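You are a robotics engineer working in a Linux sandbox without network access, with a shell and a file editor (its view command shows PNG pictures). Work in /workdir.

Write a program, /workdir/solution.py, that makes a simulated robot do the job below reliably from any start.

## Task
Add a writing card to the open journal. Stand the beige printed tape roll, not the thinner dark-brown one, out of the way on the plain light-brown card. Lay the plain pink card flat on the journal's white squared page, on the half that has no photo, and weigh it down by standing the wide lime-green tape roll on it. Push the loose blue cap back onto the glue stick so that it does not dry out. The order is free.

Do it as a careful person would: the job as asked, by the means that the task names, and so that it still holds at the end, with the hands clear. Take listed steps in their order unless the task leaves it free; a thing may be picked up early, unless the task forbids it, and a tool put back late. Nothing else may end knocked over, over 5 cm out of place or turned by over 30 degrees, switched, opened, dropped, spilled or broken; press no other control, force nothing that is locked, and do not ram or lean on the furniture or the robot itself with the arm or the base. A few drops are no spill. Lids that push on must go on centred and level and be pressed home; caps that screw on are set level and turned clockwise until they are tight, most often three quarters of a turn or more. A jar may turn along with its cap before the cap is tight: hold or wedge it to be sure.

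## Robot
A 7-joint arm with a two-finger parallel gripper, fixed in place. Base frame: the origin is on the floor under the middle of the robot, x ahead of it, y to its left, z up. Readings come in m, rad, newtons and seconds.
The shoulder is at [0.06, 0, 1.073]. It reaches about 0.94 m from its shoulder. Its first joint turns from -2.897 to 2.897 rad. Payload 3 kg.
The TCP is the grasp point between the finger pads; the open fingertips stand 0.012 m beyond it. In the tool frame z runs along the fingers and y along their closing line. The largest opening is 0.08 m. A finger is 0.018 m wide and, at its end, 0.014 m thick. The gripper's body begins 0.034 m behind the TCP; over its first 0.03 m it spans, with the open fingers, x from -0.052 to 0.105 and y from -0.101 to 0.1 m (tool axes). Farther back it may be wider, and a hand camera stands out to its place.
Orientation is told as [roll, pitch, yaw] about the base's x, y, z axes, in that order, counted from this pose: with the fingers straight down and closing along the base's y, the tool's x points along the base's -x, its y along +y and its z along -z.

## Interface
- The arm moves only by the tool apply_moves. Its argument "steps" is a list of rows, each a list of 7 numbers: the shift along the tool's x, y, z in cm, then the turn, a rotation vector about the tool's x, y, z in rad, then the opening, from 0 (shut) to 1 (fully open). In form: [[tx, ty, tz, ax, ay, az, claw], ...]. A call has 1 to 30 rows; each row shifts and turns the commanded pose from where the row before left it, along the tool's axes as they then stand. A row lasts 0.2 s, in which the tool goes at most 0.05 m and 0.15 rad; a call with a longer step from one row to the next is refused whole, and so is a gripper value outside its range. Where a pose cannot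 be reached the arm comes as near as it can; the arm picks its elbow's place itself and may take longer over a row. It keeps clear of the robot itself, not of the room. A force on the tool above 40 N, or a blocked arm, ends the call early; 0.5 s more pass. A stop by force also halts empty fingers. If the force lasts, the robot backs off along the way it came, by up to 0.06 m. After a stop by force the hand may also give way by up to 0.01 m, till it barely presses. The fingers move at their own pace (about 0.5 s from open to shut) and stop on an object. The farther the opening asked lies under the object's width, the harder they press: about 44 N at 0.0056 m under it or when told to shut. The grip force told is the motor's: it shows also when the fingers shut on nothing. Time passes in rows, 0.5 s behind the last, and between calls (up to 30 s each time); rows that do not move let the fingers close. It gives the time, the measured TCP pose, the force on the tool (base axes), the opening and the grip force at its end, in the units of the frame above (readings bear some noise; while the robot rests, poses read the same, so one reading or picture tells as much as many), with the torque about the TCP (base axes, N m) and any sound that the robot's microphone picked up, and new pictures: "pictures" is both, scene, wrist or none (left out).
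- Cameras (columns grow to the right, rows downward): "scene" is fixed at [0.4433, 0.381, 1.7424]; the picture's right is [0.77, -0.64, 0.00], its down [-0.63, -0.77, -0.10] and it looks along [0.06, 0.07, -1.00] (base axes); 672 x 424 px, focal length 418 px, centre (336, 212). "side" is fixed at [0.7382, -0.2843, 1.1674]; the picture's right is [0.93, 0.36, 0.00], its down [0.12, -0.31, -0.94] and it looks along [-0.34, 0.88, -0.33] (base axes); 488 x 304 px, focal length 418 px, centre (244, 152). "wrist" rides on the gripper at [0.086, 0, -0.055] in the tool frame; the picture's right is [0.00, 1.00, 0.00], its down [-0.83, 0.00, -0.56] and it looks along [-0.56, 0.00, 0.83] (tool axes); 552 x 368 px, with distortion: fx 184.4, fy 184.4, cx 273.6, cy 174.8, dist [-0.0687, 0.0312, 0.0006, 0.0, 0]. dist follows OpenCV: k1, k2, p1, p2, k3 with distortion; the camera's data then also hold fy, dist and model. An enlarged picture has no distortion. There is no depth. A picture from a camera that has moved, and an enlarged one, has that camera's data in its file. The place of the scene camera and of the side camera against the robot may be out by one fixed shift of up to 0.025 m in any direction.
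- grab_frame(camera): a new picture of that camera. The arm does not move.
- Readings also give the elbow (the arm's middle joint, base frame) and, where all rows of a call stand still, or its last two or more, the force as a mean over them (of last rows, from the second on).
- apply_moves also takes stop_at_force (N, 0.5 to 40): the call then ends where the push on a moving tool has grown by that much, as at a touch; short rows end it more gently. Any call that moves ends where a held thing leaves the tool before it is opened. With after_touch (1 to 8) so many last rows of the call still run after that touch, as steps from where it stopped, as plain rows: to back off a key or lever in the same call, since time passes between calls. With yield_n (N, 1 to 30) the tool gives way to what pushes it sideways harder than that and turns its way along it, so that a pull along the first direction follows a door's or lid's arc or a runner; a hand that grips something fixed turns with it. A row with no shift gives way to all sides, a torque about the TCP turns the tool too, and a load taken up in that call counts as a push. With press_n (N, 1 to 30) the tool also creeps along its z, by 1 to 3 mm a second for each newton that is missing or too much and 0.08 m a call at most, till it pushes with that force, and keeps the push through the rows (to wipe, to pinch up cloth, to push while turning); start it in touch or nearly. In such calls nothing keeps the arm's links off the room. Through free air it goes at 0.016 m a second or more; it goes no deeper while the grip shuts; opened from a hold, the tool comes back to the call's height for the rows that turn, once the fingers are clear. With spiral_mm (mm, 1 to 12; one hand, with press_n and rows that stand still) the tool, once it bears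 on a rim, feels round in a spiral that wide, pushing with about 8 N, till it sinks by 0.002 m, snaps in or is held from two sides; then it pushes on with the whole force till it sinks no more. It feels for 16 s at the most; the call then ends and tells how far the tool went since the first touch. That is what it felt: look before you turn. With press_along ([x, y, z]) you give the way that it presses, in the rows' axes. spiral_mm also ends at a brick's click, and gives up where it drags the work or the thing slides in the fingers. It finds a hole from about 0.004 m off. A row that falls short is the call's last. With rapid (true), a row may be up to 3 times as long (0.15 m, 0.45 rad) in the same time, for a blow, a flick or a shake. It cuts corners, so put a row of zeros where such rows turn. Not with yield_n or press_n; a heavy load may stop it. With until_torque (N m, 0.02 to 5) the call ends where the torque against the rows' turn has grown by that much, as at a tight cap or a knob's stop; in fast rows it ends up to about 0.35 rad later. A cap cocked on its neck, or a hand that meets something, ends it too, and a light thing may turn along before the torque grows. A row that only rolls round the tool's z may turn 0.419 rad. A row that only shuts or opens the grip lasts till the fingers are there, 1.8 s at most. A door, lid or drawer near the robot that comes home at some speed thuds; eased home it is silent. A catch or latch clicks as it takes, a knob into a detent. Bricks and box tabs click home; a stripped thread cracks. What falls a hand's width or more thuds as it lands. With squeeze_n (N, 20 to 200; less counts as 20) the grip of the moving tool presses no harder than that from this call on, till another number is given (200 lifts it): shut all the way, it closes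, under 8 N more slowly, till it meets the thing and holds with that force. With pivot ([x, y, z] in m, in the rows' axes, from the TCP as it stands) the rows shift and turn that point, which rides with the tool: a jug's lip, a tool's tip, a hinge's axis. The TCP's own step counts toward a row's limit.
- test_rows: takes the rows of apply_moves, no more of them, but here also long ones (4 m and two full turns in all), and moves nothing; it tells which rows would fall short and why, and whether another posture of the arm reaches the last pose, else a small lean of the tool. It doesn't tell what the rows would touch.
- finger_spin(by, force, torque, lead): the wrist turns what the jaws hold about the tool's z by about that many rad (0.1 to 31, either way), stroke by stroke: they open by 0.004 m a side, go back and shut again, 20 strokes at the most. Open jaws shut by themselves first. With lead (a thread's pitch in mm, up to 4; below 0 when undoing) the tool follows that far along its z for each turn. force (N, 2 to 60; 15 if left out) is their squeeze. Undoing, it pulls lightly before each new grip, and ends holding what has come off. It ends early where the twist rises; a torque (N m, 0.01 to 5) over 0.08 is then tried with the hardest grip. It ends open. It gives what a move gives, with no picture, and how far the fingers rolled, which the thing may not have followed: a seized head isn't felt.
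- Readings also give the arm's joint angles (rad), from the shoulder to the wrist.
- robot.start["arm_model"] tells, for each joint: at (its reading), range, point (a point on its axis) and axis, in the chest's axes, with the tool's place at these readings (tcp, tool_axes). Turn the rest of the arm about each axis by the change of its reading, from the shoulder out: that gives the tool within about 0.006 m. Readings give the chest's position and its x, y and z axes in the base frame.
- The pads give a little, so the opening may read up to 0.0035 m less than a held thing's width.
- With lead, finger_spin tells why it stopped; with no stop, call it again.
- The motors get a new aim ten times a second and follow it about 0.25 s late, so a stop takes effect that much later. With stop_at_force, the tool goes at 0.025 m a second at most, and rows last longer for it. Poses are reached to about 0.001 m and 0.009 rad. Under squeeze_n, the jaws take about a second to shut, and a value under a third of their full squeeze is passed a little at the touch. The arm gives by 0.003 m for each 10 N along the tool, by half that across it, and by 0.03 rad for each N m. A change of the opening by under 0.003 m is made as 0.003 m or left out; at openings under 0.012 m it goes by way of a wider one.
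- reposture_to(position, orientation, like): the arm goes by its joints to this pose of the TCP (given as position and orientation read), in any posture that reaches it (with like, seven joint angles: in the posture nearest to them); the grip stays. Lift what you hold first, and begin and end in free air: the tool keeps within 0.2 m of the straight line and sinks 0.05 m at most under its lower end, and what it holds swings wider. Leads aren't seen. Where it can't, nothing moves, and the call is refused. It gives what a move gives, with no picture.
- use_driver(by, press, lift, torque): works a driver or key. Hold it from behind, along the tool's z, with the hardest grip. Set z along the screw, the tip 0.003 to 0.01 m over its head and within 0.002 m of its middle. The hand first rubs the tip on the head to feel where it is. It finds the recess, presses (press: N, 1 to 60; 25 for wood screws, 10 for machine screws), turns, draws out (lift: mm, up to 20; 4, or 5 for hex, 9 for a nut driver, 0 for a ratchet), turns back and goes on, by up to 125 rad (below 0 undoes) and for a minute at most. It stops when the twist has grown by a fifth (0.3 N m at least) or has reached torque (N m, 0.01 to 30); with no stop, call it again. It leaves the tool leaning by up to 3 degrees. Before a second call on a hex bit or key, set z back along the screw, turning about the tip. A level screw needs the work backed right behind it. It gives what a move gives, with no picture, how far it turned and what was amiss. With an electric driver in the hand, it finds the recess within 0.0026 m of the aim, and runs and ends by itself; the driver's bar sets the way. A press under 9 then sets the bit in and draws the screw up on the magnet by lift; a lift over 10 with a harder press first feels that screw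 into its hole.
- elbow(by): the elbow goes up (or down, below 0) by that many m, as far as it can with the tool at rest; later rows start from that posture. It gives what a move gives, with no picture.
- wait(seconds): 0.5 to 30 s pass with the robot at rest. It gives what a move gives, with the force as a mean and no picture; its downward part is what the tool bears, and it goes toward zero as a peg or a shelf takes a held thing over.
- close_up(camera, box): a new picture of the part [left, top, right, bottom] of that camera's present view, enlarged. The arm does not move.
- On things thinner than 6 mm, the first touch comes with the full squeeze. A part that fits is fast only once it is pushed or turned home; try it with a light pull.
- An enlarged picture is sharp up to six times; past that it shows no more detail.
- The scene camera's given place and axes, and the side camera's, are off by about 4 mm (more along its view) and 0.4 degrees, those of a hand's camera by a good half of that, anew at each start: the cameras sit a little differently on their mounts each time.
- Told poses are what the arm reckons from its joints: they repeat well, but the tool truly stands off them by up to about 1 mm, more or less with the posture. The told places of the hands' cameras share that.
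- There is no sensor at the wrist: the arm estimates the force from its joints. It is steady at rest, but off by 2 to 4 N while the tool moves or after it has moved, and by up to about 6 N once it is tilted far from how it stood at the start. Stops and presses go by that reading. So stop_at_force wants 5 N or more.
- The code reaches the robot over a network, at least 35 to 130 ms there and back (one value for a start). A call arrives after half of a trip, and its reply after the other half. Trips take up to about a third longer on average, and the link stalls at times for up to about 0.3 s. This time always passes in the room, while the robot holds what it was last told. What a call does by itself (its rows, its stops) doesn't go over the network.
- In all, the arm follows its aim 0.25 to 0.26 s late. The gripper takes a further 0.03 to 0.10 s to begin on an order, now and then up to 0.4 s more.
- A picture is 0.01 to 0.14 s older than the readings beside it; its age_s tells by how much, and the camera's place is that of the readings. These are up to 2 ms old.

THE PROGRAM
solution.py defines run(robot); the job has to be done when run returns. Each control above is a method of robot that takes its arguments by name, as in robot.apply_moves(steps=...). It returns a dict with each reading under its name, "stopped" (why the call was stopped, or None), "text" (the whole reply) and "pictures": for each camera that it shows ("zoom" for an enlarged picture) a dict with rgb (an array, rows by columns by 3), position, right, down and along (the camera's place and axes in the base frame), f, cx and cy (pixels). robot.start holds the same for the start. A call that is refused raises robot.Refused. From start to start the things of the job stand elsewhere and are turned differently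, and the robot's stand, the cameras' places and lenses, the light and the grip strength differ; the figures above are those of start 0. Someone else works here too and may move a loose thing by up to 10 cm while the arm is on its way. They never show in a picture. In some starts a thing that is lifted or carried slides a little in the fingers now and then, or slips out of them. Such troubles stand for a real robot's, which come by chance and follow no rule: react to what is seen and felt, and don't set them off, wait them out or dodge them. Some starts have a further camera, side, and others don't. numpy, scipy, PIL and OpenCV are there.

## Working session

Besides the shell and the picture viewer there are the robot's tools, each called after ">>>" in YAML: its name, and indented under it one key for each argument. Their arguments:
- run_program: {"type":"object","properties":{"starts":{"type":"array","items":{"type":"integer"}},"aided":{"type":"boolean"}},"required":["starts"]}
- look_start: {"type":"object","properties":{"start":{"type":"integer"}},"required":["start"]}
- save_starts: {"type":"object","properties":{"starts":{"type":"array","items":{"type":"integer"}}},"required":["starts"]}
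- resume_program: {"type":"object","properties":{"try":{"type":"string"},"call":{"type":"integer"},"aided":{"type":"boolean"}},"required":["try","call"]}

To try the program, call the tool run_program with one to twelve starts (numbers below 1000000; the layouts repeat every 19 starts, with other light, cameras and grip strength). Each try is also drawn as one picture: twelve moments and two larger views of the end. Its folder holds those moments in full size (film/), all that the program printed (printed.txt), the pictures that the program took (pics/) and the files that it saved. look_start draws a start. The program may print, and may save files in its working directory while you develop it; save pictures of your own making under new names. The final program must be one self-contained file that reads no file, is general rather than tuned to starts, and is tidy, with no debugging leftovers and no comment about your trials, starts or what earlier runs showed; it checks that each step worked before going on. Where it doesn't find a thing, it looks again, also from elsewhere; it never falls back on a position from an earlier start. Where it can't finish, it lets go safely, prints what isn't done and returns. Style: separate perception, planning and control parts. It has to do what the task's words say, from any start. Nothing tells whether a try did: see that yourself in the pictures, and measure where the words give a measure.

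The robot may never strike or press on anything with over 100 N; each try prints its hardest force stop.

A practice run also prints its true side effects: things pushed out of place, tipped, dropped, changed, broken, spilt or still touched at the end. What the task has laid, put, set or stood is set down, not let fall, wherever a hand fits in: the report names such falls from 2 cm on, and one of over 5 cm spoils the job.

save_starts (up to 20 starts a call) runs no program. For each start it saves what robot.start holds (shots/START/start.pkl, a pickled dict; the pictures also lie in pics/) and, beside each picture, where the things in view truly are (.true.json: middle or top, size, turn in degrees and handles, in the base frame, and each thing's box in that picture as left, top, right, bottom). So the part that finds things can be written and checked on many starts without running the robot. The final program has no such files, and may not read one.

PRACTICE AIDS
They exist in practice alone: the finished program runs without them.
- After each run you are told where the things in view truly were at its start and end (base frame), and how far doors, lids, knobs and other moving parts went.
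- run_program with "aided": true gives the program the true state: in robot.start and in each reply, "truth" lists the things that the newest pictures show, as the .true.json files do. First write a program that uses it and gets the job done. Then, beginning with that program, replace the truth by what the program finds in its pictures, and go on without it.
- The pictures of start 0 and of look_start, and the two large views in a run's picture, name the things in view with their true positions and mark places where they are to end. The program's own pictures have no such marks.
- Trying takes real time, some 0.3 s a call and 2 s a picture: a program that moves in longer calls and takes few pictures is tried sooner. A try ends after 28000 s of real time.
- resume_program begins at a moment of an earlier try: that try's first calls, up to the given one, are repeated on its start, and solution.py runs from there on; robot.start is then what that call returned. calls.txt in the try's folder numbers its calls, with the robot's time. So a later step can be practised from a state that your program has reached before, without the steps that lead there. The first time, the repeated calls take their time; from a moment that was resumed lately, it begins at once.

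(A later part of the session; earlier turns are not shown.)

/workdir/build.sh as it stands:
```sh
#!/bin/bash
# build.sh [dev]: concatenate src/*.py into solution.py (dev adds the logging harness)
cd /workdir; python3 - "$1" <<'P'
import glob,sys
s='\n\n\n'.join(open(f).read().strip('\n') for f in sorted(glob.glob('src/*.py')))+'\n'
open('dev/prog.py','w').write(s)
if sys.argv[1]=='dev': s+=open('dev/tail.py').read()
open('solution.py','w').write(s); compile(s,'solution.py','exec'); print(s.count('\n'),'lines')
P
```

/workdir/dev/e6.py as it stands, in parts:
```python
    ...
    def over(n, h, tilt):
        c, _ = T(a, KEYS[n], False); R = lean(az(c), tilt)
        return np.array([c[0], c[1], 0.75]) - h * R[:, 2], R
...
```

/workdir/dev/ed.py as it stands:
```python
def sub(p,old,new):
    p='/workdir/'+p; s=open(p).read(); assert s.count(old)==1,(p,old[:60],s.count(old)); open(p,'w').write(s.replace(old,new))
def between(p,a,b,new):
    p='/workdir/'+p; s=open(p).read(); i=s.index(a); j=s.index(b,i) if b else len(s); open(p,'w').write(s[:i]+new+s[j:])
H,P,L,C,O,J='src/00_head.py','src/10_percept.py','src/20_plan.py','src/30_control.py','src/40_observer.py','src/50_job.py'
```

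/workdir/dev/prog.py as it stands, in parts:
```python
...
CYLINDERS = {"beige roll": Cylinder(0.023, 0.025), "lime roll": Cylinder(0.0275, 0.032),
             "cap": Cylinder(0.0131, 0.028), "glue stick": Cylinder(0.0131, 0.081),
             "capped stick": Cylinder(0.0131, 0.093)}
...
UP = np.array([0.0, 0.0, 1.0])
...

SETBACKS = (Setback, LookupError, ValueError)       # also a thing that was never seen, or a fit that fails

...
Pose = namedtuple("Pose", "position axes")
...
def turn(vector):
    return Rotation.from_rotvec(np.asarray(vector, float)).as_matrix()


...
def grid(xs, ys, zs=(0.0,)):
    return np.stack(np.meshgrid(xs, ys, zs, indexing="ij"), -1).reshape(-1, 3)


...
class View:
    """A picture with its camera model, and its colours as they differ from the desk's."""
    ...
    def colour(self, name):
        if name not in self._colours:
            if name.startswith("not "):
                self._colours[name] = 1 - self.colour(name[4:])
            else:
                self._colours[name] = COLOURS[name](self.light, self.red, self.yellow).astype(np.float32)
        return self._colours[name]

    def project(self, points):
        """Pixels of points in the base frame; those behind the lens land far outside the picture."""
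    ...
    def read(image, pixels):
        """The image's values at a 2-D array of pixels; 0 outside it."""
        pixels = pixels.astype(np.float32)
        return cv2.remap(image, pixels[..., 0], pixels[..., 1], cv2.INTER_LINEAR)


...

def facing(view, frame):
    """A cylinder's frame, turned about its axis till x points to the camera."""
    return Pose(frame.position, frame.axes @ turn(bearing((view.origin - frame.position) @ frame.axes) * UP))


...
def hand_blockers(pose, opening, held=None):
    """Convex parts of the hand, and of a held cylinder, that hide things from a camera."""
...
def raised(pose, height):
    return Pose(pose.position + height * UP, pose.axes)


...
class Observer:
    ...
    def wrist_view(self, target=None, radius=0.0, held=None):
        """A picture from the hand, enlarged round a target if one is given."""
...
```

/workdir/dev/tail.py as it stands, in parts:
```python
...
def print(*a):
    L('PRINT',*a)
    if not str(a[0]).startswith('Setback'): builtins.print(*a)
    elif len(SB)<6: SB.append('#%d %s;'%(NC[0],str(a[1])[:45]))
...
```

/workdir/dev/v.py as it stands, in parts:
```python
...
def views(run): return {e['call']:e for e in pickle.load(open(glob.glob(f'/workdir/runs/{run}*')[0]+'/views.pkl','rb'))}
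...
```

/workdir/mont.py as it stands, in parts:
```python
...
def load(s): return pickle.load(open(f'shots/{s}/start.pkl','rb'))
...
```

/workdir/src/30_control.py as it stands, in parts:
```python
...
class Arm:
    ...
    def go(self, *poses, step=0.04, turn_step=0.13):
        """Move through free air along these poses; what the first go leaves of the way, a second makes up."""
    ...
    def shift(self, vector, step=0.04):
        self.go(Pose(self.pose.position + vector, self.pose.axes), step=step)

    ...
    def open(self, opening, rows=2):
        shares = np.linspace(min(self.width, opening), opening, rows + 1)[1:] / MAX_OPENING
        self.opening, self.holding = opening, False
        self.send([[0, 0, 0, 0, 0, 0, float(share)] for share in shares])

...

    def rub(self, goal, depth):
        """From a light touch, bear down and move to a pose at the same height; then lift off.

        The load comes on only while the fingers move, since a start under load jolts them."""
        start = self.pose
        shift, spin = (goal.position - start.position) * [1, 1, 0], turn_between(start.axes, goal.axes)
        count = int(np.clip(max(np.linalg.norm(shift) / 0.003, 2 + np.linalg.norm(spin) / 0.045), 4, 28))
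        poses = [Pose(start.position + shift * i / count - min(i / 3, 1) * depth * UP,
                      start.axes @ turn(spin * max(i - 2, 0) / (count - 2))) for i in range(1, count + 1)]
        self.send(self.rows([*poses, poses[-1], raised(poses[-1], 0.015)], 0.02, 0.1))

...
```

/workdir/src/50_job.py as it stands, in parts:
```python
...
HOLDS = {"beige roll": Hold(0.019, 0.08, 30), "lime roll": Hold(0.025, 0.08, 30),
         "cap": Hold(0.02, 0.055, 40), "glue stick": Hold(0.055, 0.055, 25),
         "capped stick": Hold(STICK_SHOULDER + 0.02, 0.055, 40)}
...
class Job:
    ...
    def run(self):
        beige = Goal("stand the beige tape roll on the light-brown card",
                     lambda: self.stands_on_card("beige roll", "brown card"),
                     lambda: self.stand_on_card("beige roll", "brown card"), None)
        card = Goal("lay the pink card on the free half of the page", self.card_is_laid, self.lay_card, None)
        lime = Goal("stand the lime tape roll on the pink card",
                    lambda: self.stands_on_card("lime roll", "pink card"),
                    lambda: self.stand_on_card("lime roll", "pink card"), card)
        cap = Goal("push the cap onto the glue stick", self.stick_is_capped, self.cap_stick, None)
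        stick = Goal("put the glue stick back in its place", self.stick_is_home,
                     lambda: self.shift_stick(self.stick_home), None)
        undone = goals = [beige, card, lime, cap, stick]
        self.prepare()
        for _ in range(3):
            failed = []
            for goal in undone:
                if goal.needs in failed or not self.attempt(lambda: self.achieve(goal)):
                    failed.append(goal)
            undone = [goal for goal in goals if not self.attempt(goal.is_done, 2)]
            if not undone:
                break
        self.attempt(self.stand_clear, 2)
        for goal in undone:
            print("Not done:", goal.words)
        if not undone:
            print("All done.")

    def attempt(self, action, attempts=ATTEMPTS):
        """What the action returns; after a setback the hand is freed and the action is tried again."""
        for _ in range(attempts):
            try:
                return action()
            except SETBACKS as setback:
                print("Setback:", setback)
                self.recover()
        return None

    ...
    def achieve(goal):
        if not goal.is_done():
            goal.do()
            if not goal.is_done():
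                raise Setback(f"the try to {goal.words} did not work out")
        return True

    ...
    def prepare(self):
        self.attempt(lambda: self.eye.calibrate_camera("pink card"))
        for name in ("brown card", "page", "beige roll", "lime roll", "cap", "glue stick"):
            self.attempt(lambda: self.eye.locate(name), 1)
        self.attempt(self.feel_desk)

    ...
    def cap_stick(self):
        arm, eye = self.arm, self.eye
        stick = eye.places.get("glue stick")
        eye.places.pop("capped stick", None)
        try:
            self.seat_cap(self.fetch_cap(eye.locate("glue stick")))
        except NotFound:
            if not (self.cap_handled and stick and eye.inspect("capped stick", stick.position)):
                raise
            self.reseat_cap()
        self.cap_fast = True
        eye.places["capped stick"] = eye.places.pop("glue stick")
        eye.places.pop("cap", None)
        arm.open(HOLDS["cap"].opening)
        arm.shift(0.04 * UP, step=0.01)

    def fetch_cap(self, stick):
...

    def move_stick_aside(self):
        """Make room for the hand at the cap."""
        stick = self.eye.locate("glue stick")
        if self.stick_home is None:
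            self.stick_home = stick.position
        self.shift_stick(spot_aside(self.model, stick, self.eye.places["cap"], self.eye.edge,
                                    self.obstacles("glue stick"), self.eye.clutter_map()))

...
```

>>> resume_program:
  try: "050_start300"
  call: 223
  aided: true

```text
start 300: the program ran to its end; ended at 354 s after 7 calls; force stops 0; side effects: glue stick tipped; glue stick was pushed out of place; picture: runs/059_start300/film.png
truly, at the start (base frame, m): vintage label tape roll middle [0.347, 0.706, 0.767], turned 72.0 degrees; kraft journalling card middle [0.216, 0.392, 0.75], turned 165.0 degrees; pink journalling card middle [0.338, 0.32, 0.75], turned 124.0 degrees; squared page lower half top [0.371, 0.699, 0.754], turned 2.0 degrees; wide lime tape roll middle [0.109, 0.731, 0.766], turned 157.0 degrees; glue stick middle [0.508, 0.406, 0.79], turned -173.0 degrees; black journal pen middle [0.006, 0.547, 0.755], turned 2.0 degrees; pen cap middle [0.06, 0.549, 0.756], turned 2.0 degrees; meadow sticker photo middle [-0.023, 0.616, 0.751], turned 0.0 degrees; beach sticker photo middle [-0.107, 0.616, 0.751], turned 0.0 degrees; sticker liner board middle [-0.065, 0.68, 0.751], turned 0.0 degrees; floral washi strip middle [-0.02, 0.692, 0.751], turned 1.0 degrees; vintage washi strip middle [-0.11, 0.692, 0.751], turned 2.0 degrees; star washi strip middle [-0.02, 0.728, 0.751], turned -1.0 degrees; navy washi strip middle [-0.11, 0.728, 0.751], turned 0.0 degrees; cream journalling card middle [-0.215, 0.69, 0.75], turned 4.0 degrees
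truly, at the end (base frame, m): vintage label tape roll middle [0.347, 0.706, 0.767], turned 72.0 degrees; kraft journalling card middle [0.216, 0.392, 0.75], turned 165.0 degrees; pink journalling card middle [0.338, 0.32, 0.75], turned 124.0 degrees; squared page lower half top [0.371, 0.699, 0.754], turned 2.0 degrees; wide lime tape roll middle [0.109, 0.731, 0.766], turned 157.0 degrees; glue stick middle [0.546, 0.46, 0.763], turned -137.0 degrees; glue cap middle [0.572, 0.432, 0.763], turned -137.0 degrees; bead page marker middle [0.437, 0.643, 0.755], turned to 0.4 degrees (shut -100.0, open 100.0); bead page marker middle [0.421, 0.642, 0.755], turned to 0.4 degrees (shut -100.0, open 100.0); small kraft tape roll middle [0.623, 0.66, 0.756], turned -78.0 degrees; double-sided tape roll middle [0.738, 0.588, 0.754], turned -93.0 degrees; playground photo middle [0.708, 0.661, 0.751], its own corners [[0.68, 0.599, 0.751], [0.756, 0.613, 0.751], [0.735, 0.723, 0.751], [0.66, 0.709, 0.751]], 100% lying open; black tape roll middle [0.617, 0.719, 0.756], turned -125.0 degrees; botanical book page middle [0.728, 0.658, 0.75], its own corners [[0.69, 0.57, 0.75], [0.808, 0.605, 0.75], [0.766, 0.747, 0.75], [0.648, 0.712, 0.75]], 100% lying open; checked page middle [0.468, 0.758, 0.757], turned to -0.0 degrees (shut 0.0, open 180.0); tea-stained page middle [0.47, 0.758, 0.756], turned to -0.0 degrees (shut 0.0, open 180.0)
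truly, parts that move: bead page marker turns from -100 (shut) to 100 (open) degrees: 0.4 at the start, 0.4 to 0.4 on the way, 0.4 at the end; bead page marker turns from -100 (shut) to 100 (open) degrees: 0.4 at the start, 0.4 to 0.4 on the way, 0.4 at the end; checked page turns from 0 (shut) to 180 (open) degrees: -0 at the start, -0 to -0 on the way, -0 at the end; tea-stained page turns from 0 (shut) to 180 (open) degrees: -0 at the start, -0 to -0 on the way, -0 at the end
0 [-10.0, 12.0, -6.0] 1; 1 [-10.0, 11.0, -5.0] 1; 2 [-10.0, 12.0, -6.0] 1; 3 [-10.0, 11.0, -6.0] 1; 4 [-9.0, 11.0, -6.0] 0; 5 [67.0, 19.0, -74.0] 90;
```

```bash
cd /workdir && cat > solution.py <<'P'
import numpy as np
def run(robot):
    def off(r):
        t={x['name']:x for x in r.get('truth') or []}
        s=t.get('glue cap'); return ((np.array(s['centre'])-r['position'])*1000).round(0),t['glue stick'].get('tilt')
    def mv(rows,**k): return robot.apply_moves(steps=rows,pictures='none',**k)
    c=0.03/0.08
    for k in range(12):
        mv([[0,0,0,0,0,0,c]]*2)
        rows=[[0,0,-0.3,0,0,0,c]]
        for d in (1,-1,-1,1)*7: rows.append([0,0.4*d,0,0,0,0.3*d,c])
        mv(rows+[[0,0,0.3,0,0,0,c]])
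        r=robot.apply_moves(steps=[[0,0,0,0,0,0,0.5],[0,0,0,0,0,0,0.69]],pictures='wrist'); o,t=off(r); print(k,o.tolist(),t,end='; ')
        if np.hypot(*o[:2])<8: break
P
```

```text
(no output)
```

>>> resume_program:
  try: "050_start300"
  call: 223
  aided: true

```text
start 300: the program crashed; ended at 317 s after 2 calls; force stops 0; side effects: glue stick/cap is still touched; picture: runs/060_start300/film.png
truly, at the start (base frame, m): vintage label tape roll middle [0.347, 0.706, 0.767], turned 72.0 degrees; kraft journalling card middle [0.216, 0.392, 0.75], turned 165.0 degrees; pink journalling card middle [0.338, 0.32, 0.75], turned 124.0 degrees; squared page lower half top [0.371, 0.699, 0.754], turned 2.0 degrees; wide lime tape roll middle [0.109, 0.731, 0.766], turned 157.0 degrees; glue stick middle [0.508, 0.406, 0.79], turned -173.0 degrees; black journal pen middle [0.006, 0.547, 0.755], turned 2.0 degrees; pen cap middle [0.06, 0.549, 0.756], turned 2.0 degrees; meadow sticker photo middle [-0.023, 0.616, 0.751], turned 0.0 degrees; beach sticker photo middle [-0.107, 0.616, 0.751], turned 0.0 degrees; sticker liner board middle [-0.065, 0.68, 0.751], turned 0.0 degrees; floral washi strip middle [-0.02, 0.692, 0.751], turned 1.0 degrees; vintage washi strip middle [-0.11, 0.692, 0.751], turned 2.0 degrees; star washi strip middle [-0.02, 0.728, 0.751], turned -1.0 degrees; navy washi strip middle [-0.11, 0.728, 0.751], turned 0.0 degrees; cream journalling card middle [-0.215, 0.69, 0.75], turned 4.0 degrees
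truly, at the end (base frame, m): vintage label tape roll middle [0.347, 0.706, 0.767], turned 72.0 degrees; kraft journalling card middle [0.216, 0.392, 0.75], turned 165.0 degrees; pink journalling card middle [0.338, 0.32, 0.75], turned 124.0 degrees; squared page lower half top [0.371, 0.699, 0.754], turned 2.0 degrees; wide lime tape roll middle [0.109, 0.731, 0.766], turned 157.0 degrees; glue stick middle [0.502, 0.412, 0.791], turned -174.0 degrees; glue cap middle [0.502, 0.413, 0.83], turned 169.0 degrees; bead page marker middle [0.437, 0.643, 0.755], turned to 0.4 degrees (shut -100.0, open 100.0); bead page marker middle [0.421, 0.642, 0.755], turned to 0.4 degrees (shut -100.0, open 100.0); small kraft tape roll middle [0.623, 0.66, 0.756], turned -78.0 degrees; double-sided tape roll middle [0.738, 0.588, 0.754], turned -93.0 degrees; playground photo middle [0.708, 0.661, 0.751], its own corners [[0.68, 0.599, 0.751], [0.756, 0.613, 0.751], [0.735, 0.723, 0.751], [0.66, 0.709, 0.751]], 100% lying open; black tape roll middle [0.617, 0.719, 0.756], turned -125.0 degrees; botanical book page middle [0.728, 0.658, 0.75], its own corners [[0.69, 0.57, 0.75], [0.808, 0.605, 0.75], [0.766, 0.747, 0.75], [0.648, 0.712, 0.75]], 100% lying open; checked page middle [0.468, 0.758, 0.757], turned to -0.0 degrees (shut 0.0, open 180.0); tea-stained page middle [0.47, 0.758, 0.756], turned to -0.0 degrees (shut 0.0, open 180.0)
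truly, parts that move: bead page marker turns from -100 (shut) to 100 (open) degrees: 0.4 at the start, 0.4 to 0.4 on the way, 0.4 at the end; bead page marker turns from -100 (shut) to 100 (open) degrees: 0.4 at the start, 0.4 to 0.4 on the way, 0.4 at the end; checked page turns from 0 (shut) to 180 (open) degrees: -0 at the start, -0 to -0 on the way, -0 at the end; tea-stained page turns from 0 (shut) to 180 (open) degrees: -0 at the start, -0 to -0 on the way, -0 at the end
Traceback (most recent call last):
  File "solution.py", line 12, in run
    mv(rows+[[0,0,0.3,0,0,0,c]])
    ~~^^^^^^^^^^^^^^^^^^^^^^^^^^
  File "solution.py", line 6, in mv
    def mv(rows,**k): return robot.apply_moves(steps=rows,pictures='none',**k)
                             ~~~~~~~~~~~~~~~~~^^^^^^^^^^^^^^^^^^^^^^^^^^^^^^^^
Refused: row 2 steps farther than a row can; nothing moved
```

```bash
cd /workdir && sed -i 's/0.3\*d,c/0.14*d,c/' solution.py
```

```text
(no output)
```

>>> resume_program:
  try: "050_start300"
  call: 223
  aided: true

```text
start 300: the program ran to its end; ended at 351 s after 12 calls; force stops 0; side effects: none; picture: runs/061_start300/film.png
truly, at the start (base frame, m): vintage label tape roll middle [0.347, 0.706, 0.767], turned 72.0 degrees; kraft journalling card middle [0.216, 0.392, 0.75], turned 165.0 degrees; pink journalling card middle [0.338, 0.32, 0.75], turned 124.0 degrees; squared page lower half top [0.371, 0.699, 0.754], turned 2.0 degrees; wide lime tape roll middle [0.109, 0.731, 0.766], turned 157.0 degrees; glue stick middle [0.508, 0.406, 0.79], turned -173.0 degrees; black journal pen middle [0.006, 0.547, 0.755], turned 2.0 degrees; pen cap middle [0.06, 0.549, 0.756], turned 2.0 degrees; meadow sticker photo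 middle [-0.023, 0.616, 0.751], turned 0.0 degrees; beach sticker photo middle [-0.107, 0.616, 0.751], turned 0.0 degrees; sticker liner board middle [-0.065, 0.68, 0.751], turned 0.0 degrees; floral washi strip middle [-0.02, 0.692, 0.751], turned 1.0 degrees; vintage washi strip middle [-0.11, 0.692, 0.751], turned 2.0 degrees; star washi strip middle [-0.02, 0.728, 0.751], turned -1.0 degrees; navy washi strip middle [-0.11, 0.728, 0.751], turned 0.0 degrees; cream journalling card middle [-0.215, 0.69, 0.75], turned 4.0 degrees
truly, at the end (base frame, m): vintage label tape roll middle [0.347, 0.706, 0.767], turned 72.0 degrees; kraft journalling card middle [0.216, 0.392, 0.75], turned 165.0 degrees; pink journalling card middle [0.338, 0.32, 0.75], turned 124.0 degrees; squared page lower half top [0.371, 0.699, 0.754], turned 2.0 degrees; wide lime tape roll middle [0.109, 0.731, 0.766], turned 157.0 degrees; glue stick middle [0.486, 0.394, 0.79], turned -169.0 degrees; glue cap middle [0.486, 0.394, 0.829], turned 174.0 degrees; bead page marker middle [0.437, 0.643, 0.755], turned to 0.4 degrees (shut -100.0, open 100.0); bead page marker middle [0.421, 0.642, 0.755], turned to 0.4 degrees (shut -100.0, open 100.0); small kraft tape roll middle [0.623, 0.66, 0.756], turned -78.0 degrees; double-sided tape roll middle [0.738, 0.588, 0.754], turned -93.0 degrees; playground photo middle [0.708, 0.661, 0.751], its own corners [[0.68, 0.599, 0.751], [0.756, 0.613, 0.751], [0.735, 0.723, 0.751], [0.66, 0.709, 0.751]], 100% lying open; black tape roll middle [0.617, 0.719, 0.756], turned -125.0 degrees; botanical book page middle [0.728, 0.658, 0.75], its own corners [[0.69, 0.57, 0.75], [0.808, 0.605, 0.75], [0.766, 0.747, 0.75], [0.648, 0.712, 0.75]], 100% lying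 open; checked page middle [0.468, 0.758, 0.757], turned to -0.0 degrees (shut 0.0, open 180.0); tea-stained page middle [0.47, 0.758, 0.756], turned to -0.0 degrees (shut 0.0, open 180.0)
truly, parts that move: bead page marker turns from -100 (shut) to 100 (open) degrees: 0.4 at the start, 0.4 to 0.4 on the way, 0.4 at the end; bead page marker turns from -100 (shut) to 100 (open) degrees: 0.4 at the start, 0.4 to 0.4 on the way, 0.4 at the end; checked page turns from 0 (shut) to 180 (open) degrees: -0 at the start, -0 to -0 on the way, -0 at the end; tea-stained page turns from 0 (shut) to 180 (open) degrees: -0 at the start, -0 to -0 on the way, -0 at the end
0 [-10.0, 11.0, -5.0] 2; 1 [-9.0, 11.0, -5.0] 3; 2 [-10.0, 11.0, -5.0] 2; 3 [6.0, 4.0, -5.0] 0;
```

```bash
cd /workdir && PYTHONPATH=dev python3 - <<'P'
from ed import *
sub(H,'''SETBACKS = (''','''class Clinging(Exception):
    """The glue stick stays on a finger, so the hand must not move on."""


SETBACKS = (''')
sub(P,'''def facing(view, frame):''','''def cap_at_finger(view, pose, opening):
    """Whether the cap lies against one of the open fingers instead of midway between them."""
    def blueness(offsets):
        points = pose.position + grid([0.0], offsets, np.linspace(-0.004, 0.008, 4)) @ pose.axes.T
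        return view.read(view.colour("blue"), view.project(points)[None]).mean()

    near = opening / 2 - np.array([0.003, 0.006])
    beyond = near - 2 * CYLINDERS["cap"].radius - 0.001
    return any(blueness(side * near) - blueness(side * beyond) > 0.5 for side in (-1, 1))


def facing(view, frame):''')
sub(C,'''    def rub(self, goal, depth):''','''    def jiggle(self):
        """Lift the hand a little, wag it along the closing line and about its axis, and bring it back."""
        start, lifted = self.pose, raised(self.pose, 0.005)
        wag = [Pose(lifted.position + 0.004 * side * start.axes[:, 1], start.axes @ turn([0, 0, 0.14 * side]))
               for side in (1, -1)]
        self.go(lifted, *wag * 6, lifted, start, step=0.0042, turn_step=0.145)

    def rub(self, goal, depth):''')
sub(J,'''        undone = goals = [beige, card, lime, cap, stick]
        self.prepare()
        for _ in range(3):
            failed = []
            for goal in undone:
                if goal.needs in failed or not self.attempt(lambda: self.achieve(goal)):
                    failed.append(goal)
            undone = [goal for goal in goals if not self.attempt(goal.is_done, 2)]
            if not undone:
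                break
        self.attempt(self.stand_clear, 2)
        for goal in undone:
            print("Not done:", goal.words)
        if not undone:
            print("All done.")
''','''        self.prepare()
        undone = self.work([beige, card, lime, cap, stick])
        for words in undone:
            print("Not done:", words)
        if not undone:
            print("All done.")

    def work(self, goals):
        """Go through the goals, then again through those that do not hold; returns, in words, what is left."""
        undone = goals
        for _ in range(3):
            failed = []
            try:
                for goal in undone:
                    if goal.needs in failed or not self.attempt(lambda: self.achieve(goal)):
                        failed.append(goal)
            except Clinging:
                return [goal.words for goal in failed] + ["leave the glue stick in its place, with the hand clear"]
            undone = [goal for goal in goals if not self.attempt(goal.is_done, 2)]
            if not undone:
                break
        self.attempt(self.stand_clear, 2)
        return [goal.words for goal in undone]
''')
sub(J,'''        arm.open(HOLDS["cap"].opening)
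        arm.shift(0.04 * UP, step=0.01)
''','''        self.let_go_of_stick()
        arm.shift(0.04 * UP, step=0.01)
''')
sub(J,'''    def move_stick_aside(self):''','''    def let_go_of_stick(self):
        """If the capped stick clings to a finger, jiggle it loose between the fingers, where it cannot fall over."""
        for _ in range(20):
            if not self.stick_clings():
                return
            print("The glue stick clings to a finger.")
            self.arm.open(2 * CYLINDERS["cap"].radius + 0.004)
            self.arm.jiggle()
        raise Clinging

    def stick_clings(self):
        """Open the fingers, and wider if in doubt: whether the cap keeps going along with one of them."""
        arm = self.arm
        for opening in (HOLDS["cap"].opening, 0.072):
            arm.open(opening)
            if not cap_at_finger(self.eye.wrist_view(arm.pose.position, 0.06), arm.pose, opening):
                return False
        return True

    def move_stick_aside(self):''')
P
./build.sh dev && python3 - <<'P'
import sys,pickle,glob,numpy as np
sys.path.insert(0,'dev'); import prog as S
from collections import Counter
for d in ('runs/050_start300','runs/050_start1011','runs/047_start14','runs/047_start6'):
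    res=[]
    for v in pickle.load(open(d+'/views.pkl','rb')):
        if v.get('name')!='capped stick' or abs(v['width']-0.055)>0.002 or 'glue cap' not in v['truth']: continue
        pose=S.Pose(*v['pose']); loc=(np.array(v['truth']['glue cap']['centre'])-pose.position)@pose.axes
        if np.linalg.norm(loc)>0.025: continue
        view=S.View(v['pic'],pose.axes@v['error'],S.hand_blockers(pose,v['width']))
        res.append(('cling' if abs(loc[1])>0.01 else 'free',bool(S.cap_at_finger(view,pose,0.055))))
    print(d,Counter(res))
P
cat > dev/y11.py <<'P'
class ArmModel:
    def __init__(self,start): pass
def _run(robot):
    r=robot.apply_moves(steps=[[0,0,0,0,0,0,0]],pictures='both')
    class R:
        start=r; Refused=robot.Refused
        def __getattr__(s,n): return getattr(robot,n)
    job=Job(R()); job.arm.opening=0.0
    job.let_go_of_stick(); job.arm.shift(0.04*UP,step=0.01)
P
cat solution.py dev/y11.py > s.tmp && mv s.tmp solution.py
```

```text
1919 lines
runs/050_start300 Counter({('cling', True): 45, ('free', False): 8})
runs/050_start1011 Counter({('free', False): 14})
runs/047_start14 Counter({('free', False): 1})
runs/047_start6 Counter({('free', False): 1})
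```

>>> resume_program:
  try: "050_start300"
  call: 218
  aided: true

```text
start 300: the program ran to its end; ended at 332 s after 16 calls; force stops 0; side effects: none; picture: runs/062_start300/film.png
truly, at the start (base frame, m): vintage label tape roll middle [0.347, 0.706, 0.767], turned 72.0 degrees; kraft journalling card middle [0.216, 0.392, 0.75], turned 165.0 degrees; pink journalling card middle [0.338, 0.32, 0.75], turned 124.0 degrees; squared page lower half top [0.371, 0.699, 0.754], turned 2.0 degrees; wide lime tape roll middle [0.109, 0.731, 0.766], turned 157.0 degrees; glue stick middle [0.508, 0.406, 0.79], turned -173.0 degrees; black journal pen middle [0.006, 0.547, 0.755], turned 2.0 degrees; pen cap middle [0.06, 0.549, 0.756], turned 2.0 degrees; meadow sticker photo middle [-0.023, 0.616, 0.751], turned 0.0 degrees; beach sticker photo middle [-0.107, 0.616, 0.751], turned 0.0 degrees; sticker liner board middle [-0.065, 0.68, 0.751], turned 0.0 degrees; floral washi strip middle [-0.02, 0.692, 0.751], turned 1.0 degrees; vintage washi strip middle [-0.11, 0.692, 0.751], turned 2.0 degrees; star washi strip middle [-0.02, 0.728, 0.751], turned -1.0 degrees; navy washi strip middle [-0.11, 0.728, 0.751], turned 0.0 degrees; cream journalling card middle [-0.215, 0.69, 0.75], turned 4.0 degrees
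truly, at the end (base frame, m): vintage label tape roll middle [0.347, 0.706, 0.767], turned 72.0 degrees; kraft journalling card middle [0.216, 0.392, 0.75], turned 165.0 degrees; pink journalling card middle [0.338, 0.32, 0.75], turned 124.0 degrees; squared page lower half top [0.371, 0.699, 0.754], turned 2.0 degrees; wide lime tape roll middle [0.109, 0.731, 0.766], turned 157.0 degrees; glue stick middle [0.499, 0.418, 0.79], turned -176.0 degrees; glue cap middle [0.499, 0.418, 0.829], turned 168.0 degrees; bead page marker middle [0.437, 0.643, 0.755], turned to 0.4 degrees (shut -100.0, open 100.0); bead page marker middle [0.421, 0.642, 0.755], turned to 0.4 degrees (shut -100.0, open 100.0); small kraft tape roll middle [0.623, 0.66, 0.756], turned -78.0 degrees; double-sided tape roll middle [0.738, 0.588, 0.754], turned -93.0 degrees; playground photo middle [0.708, 0.661, 0.751], its own corners [[0.68, 0.599, 0.751], [0.756, 0.613, 0.751], [0.735, 0.723, 0.751], [0.66, 0.709, 0.751]], 100% lying open; black tape roll middle [0.617, 0.719, 0.756], turned -125.0 degrees; botanical book page middle [0.728, 0.658, 0.75], its own corners [[0.69, 0.57, 0.75], [0.808, 0.605, 0.75], [0.766, 0.747, 0.75], [0.648, 0.712, 0.75]], 100% lying open; checked page middle [0.468, 0.758, 0.757], turned to -0.0 degrees (shut 0.0, open 180.0); tea-stained page middle [0.47, 0.758, 0.756], turned to -0.0 degrees (shut 0.0, open 180.0)
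truly, parts that move: bead page marker turns from -100 (shut) to 100 (open) degrees: 0.4 at the start, 0.4 to 0.4 on the way, 0.4 at the end; bead page marker turns from -100 (shut) to 100 (open) degrees: 0.4 at the start, 0.4 to 0.4 on the way, 0.4 at the end; tea-stained page turns from 0 (shut) to 180 (open) degrees: -0 at the start, -0 to -0 on the way, -0 at the end; checked page turns from 0 (shut) to 180 (open) degrees: -0 at the start, -0 to -0 on the way, -0 at the end
The glue stick clings to a finger.
The glue stick clings to a finger.
```

```bash
cd /workdir && ./build.sh && awk 'length>120' solution.py && python3 -c "import solution" && grep -n -i "start [0-9]\|trial\|debug\|pickle\|TODO\|truth\|open(['\"]" solution.py; cp solution.py dev/clean_v3.py && md5sum solution.py && diff dev/clean_v2.py solution.py | head -130
```

```text
1850 lines
3971e65d3e6e1cfedac20529f96c3372  solution.py
47a48,51
> class Clinging(Exception):
>     """The glue stick stays on a finger, so the hand must not move on."""
> 
> 
507a512,522
> def cap_at_finger(view, pose, opening):
>     """Whether the cap lies against one of the open fingers instead of midway between them."""
>     def blueness(offsets):
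>         points = pose.position + grid([0.0], offsets, np.linspace(-0.004, 0.008, 4)) @ pose.axes.T
>         return view.read(view.colour("blue"), view.project(points)[None]).mean()
> 
>     near = opening / 2 - np.array([0.003, 0.006])
>     beyond = near - 2 * CYLINDERS["cap"].radius - 0.001
>     return any(blueness(side * near) - blueness(side * beyond) > 0.5 for side in (-1, 1))
> 
> 
1089,1090c1104,1105
<     def press_home(self):
<         """Press what the hand holds straight down, ever harder, then take the load off."""
---
>     def press_home(self, snaps):
>         """Press what the hand holds straight down, ever harder till one more snap is heard; then take the load off."""
1092c1107
<         for force in (15, 30):
---
>         for force in (12, 17, 22, 26, 30):
1094,1095c1109,1120
<         if not self.send([[*map(float, 0.04 * down), 0, 0, 0, 0]] * 3):
<             self.rest(6, press_n=3, press_along=down.tolist())
---
>             if self.snaps > snaps:
>                 break
>         else:
>             self.send([[*map(float, 0.04 * down), 0, 0, 0, 0]] * 3)     # a little harder than press_n goes
>         self.rest(6, press_n=3, press_along=down.tolist())
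> 
>     def jiggle(self):
>         """Lift the hand a little, wag it along the closing line and about its axis, and bring it back."""
>         start, lifted = self.pose, raised(self.pose, 0.005)
>         wag = [Pose(lifted.position + 0.004 * side * start.axes[:, 1], start.axes @ turn([0, 0, 0.14 * side]))
>                for side in (1, -1)]
>         self.go(lifted, *wag * 6, lifted, start, step=0.0042, turn_step=0.145)
1365d1389
<         undone = goals = [beige, card, lime, cap, stick]
1366a1391,1399
>         undone = self.work([beige, card, lime, cap, stick])
>         for words in undone:
>             print("Not done:", words)
>         if not undone:
>             print("All done.")
> 
>     def work(self, goals):
>         """Go through the goals, then again through those that do not hold; returns, in words, what is left."""
>         undone = goals
1369,1371c1402,1407
<             for goal in undone:
<                 if goal.needs in failed or not self.attempt(lambda: self.achieve(goal)):
<                     failed.append(goal)
---
>             try:
>                 for goal in undone:
>                     if goal.needs in failed or not self.attempt(lambda: self.achieve(goal)):
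>                         failed.append(goal)
>             except Clinging:
>                 return [goal.words for goal in failed] + ["leave the glue stick in its place, with the hand clear"]
1376,1379c1412
<         for goal in undone:
<             print("Not done:", goal.words)
<         if not undone:
<             print("All done.")
---
>         return [goal.words for goal in undone]
1693c1726
<         arm.open(HOLDS["cap"].opening)
---
>         self.let_go_of_stick()
1718c1751
<                 arm.press_home()
---
>                 arm.press_home(snaps)
1740a1774,1792
> 
>     def let_go_of_stick(self):
>         """If the capped stick clings to a finger, jiggle it loose between the fingers, where it cannot fall over."""
>         for _ in range(20):
>             if not self.stick_clings():
>                 return
>             print("The glue stick clings to a finger.")
>             self.arm.open(2 * CYLINDERS["cap"].radius + 0.004)
>             self.arm.jiggle()
>         raise Clinging
> 
>     def stick_clings(self):
>         """Open the fingers, and wider if in doubt: whether the cap keeps going along with one of them."""
>         arm = self.arm
>         for opening in (HOLDS["cap"].opening, 0.072):
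>             arm.open(opening)
>             if not cap_at_finger(self.eye.wrist_view(arm.pose.position, 0.06), arm.pose, opening):
>                 return False
>         return True
```

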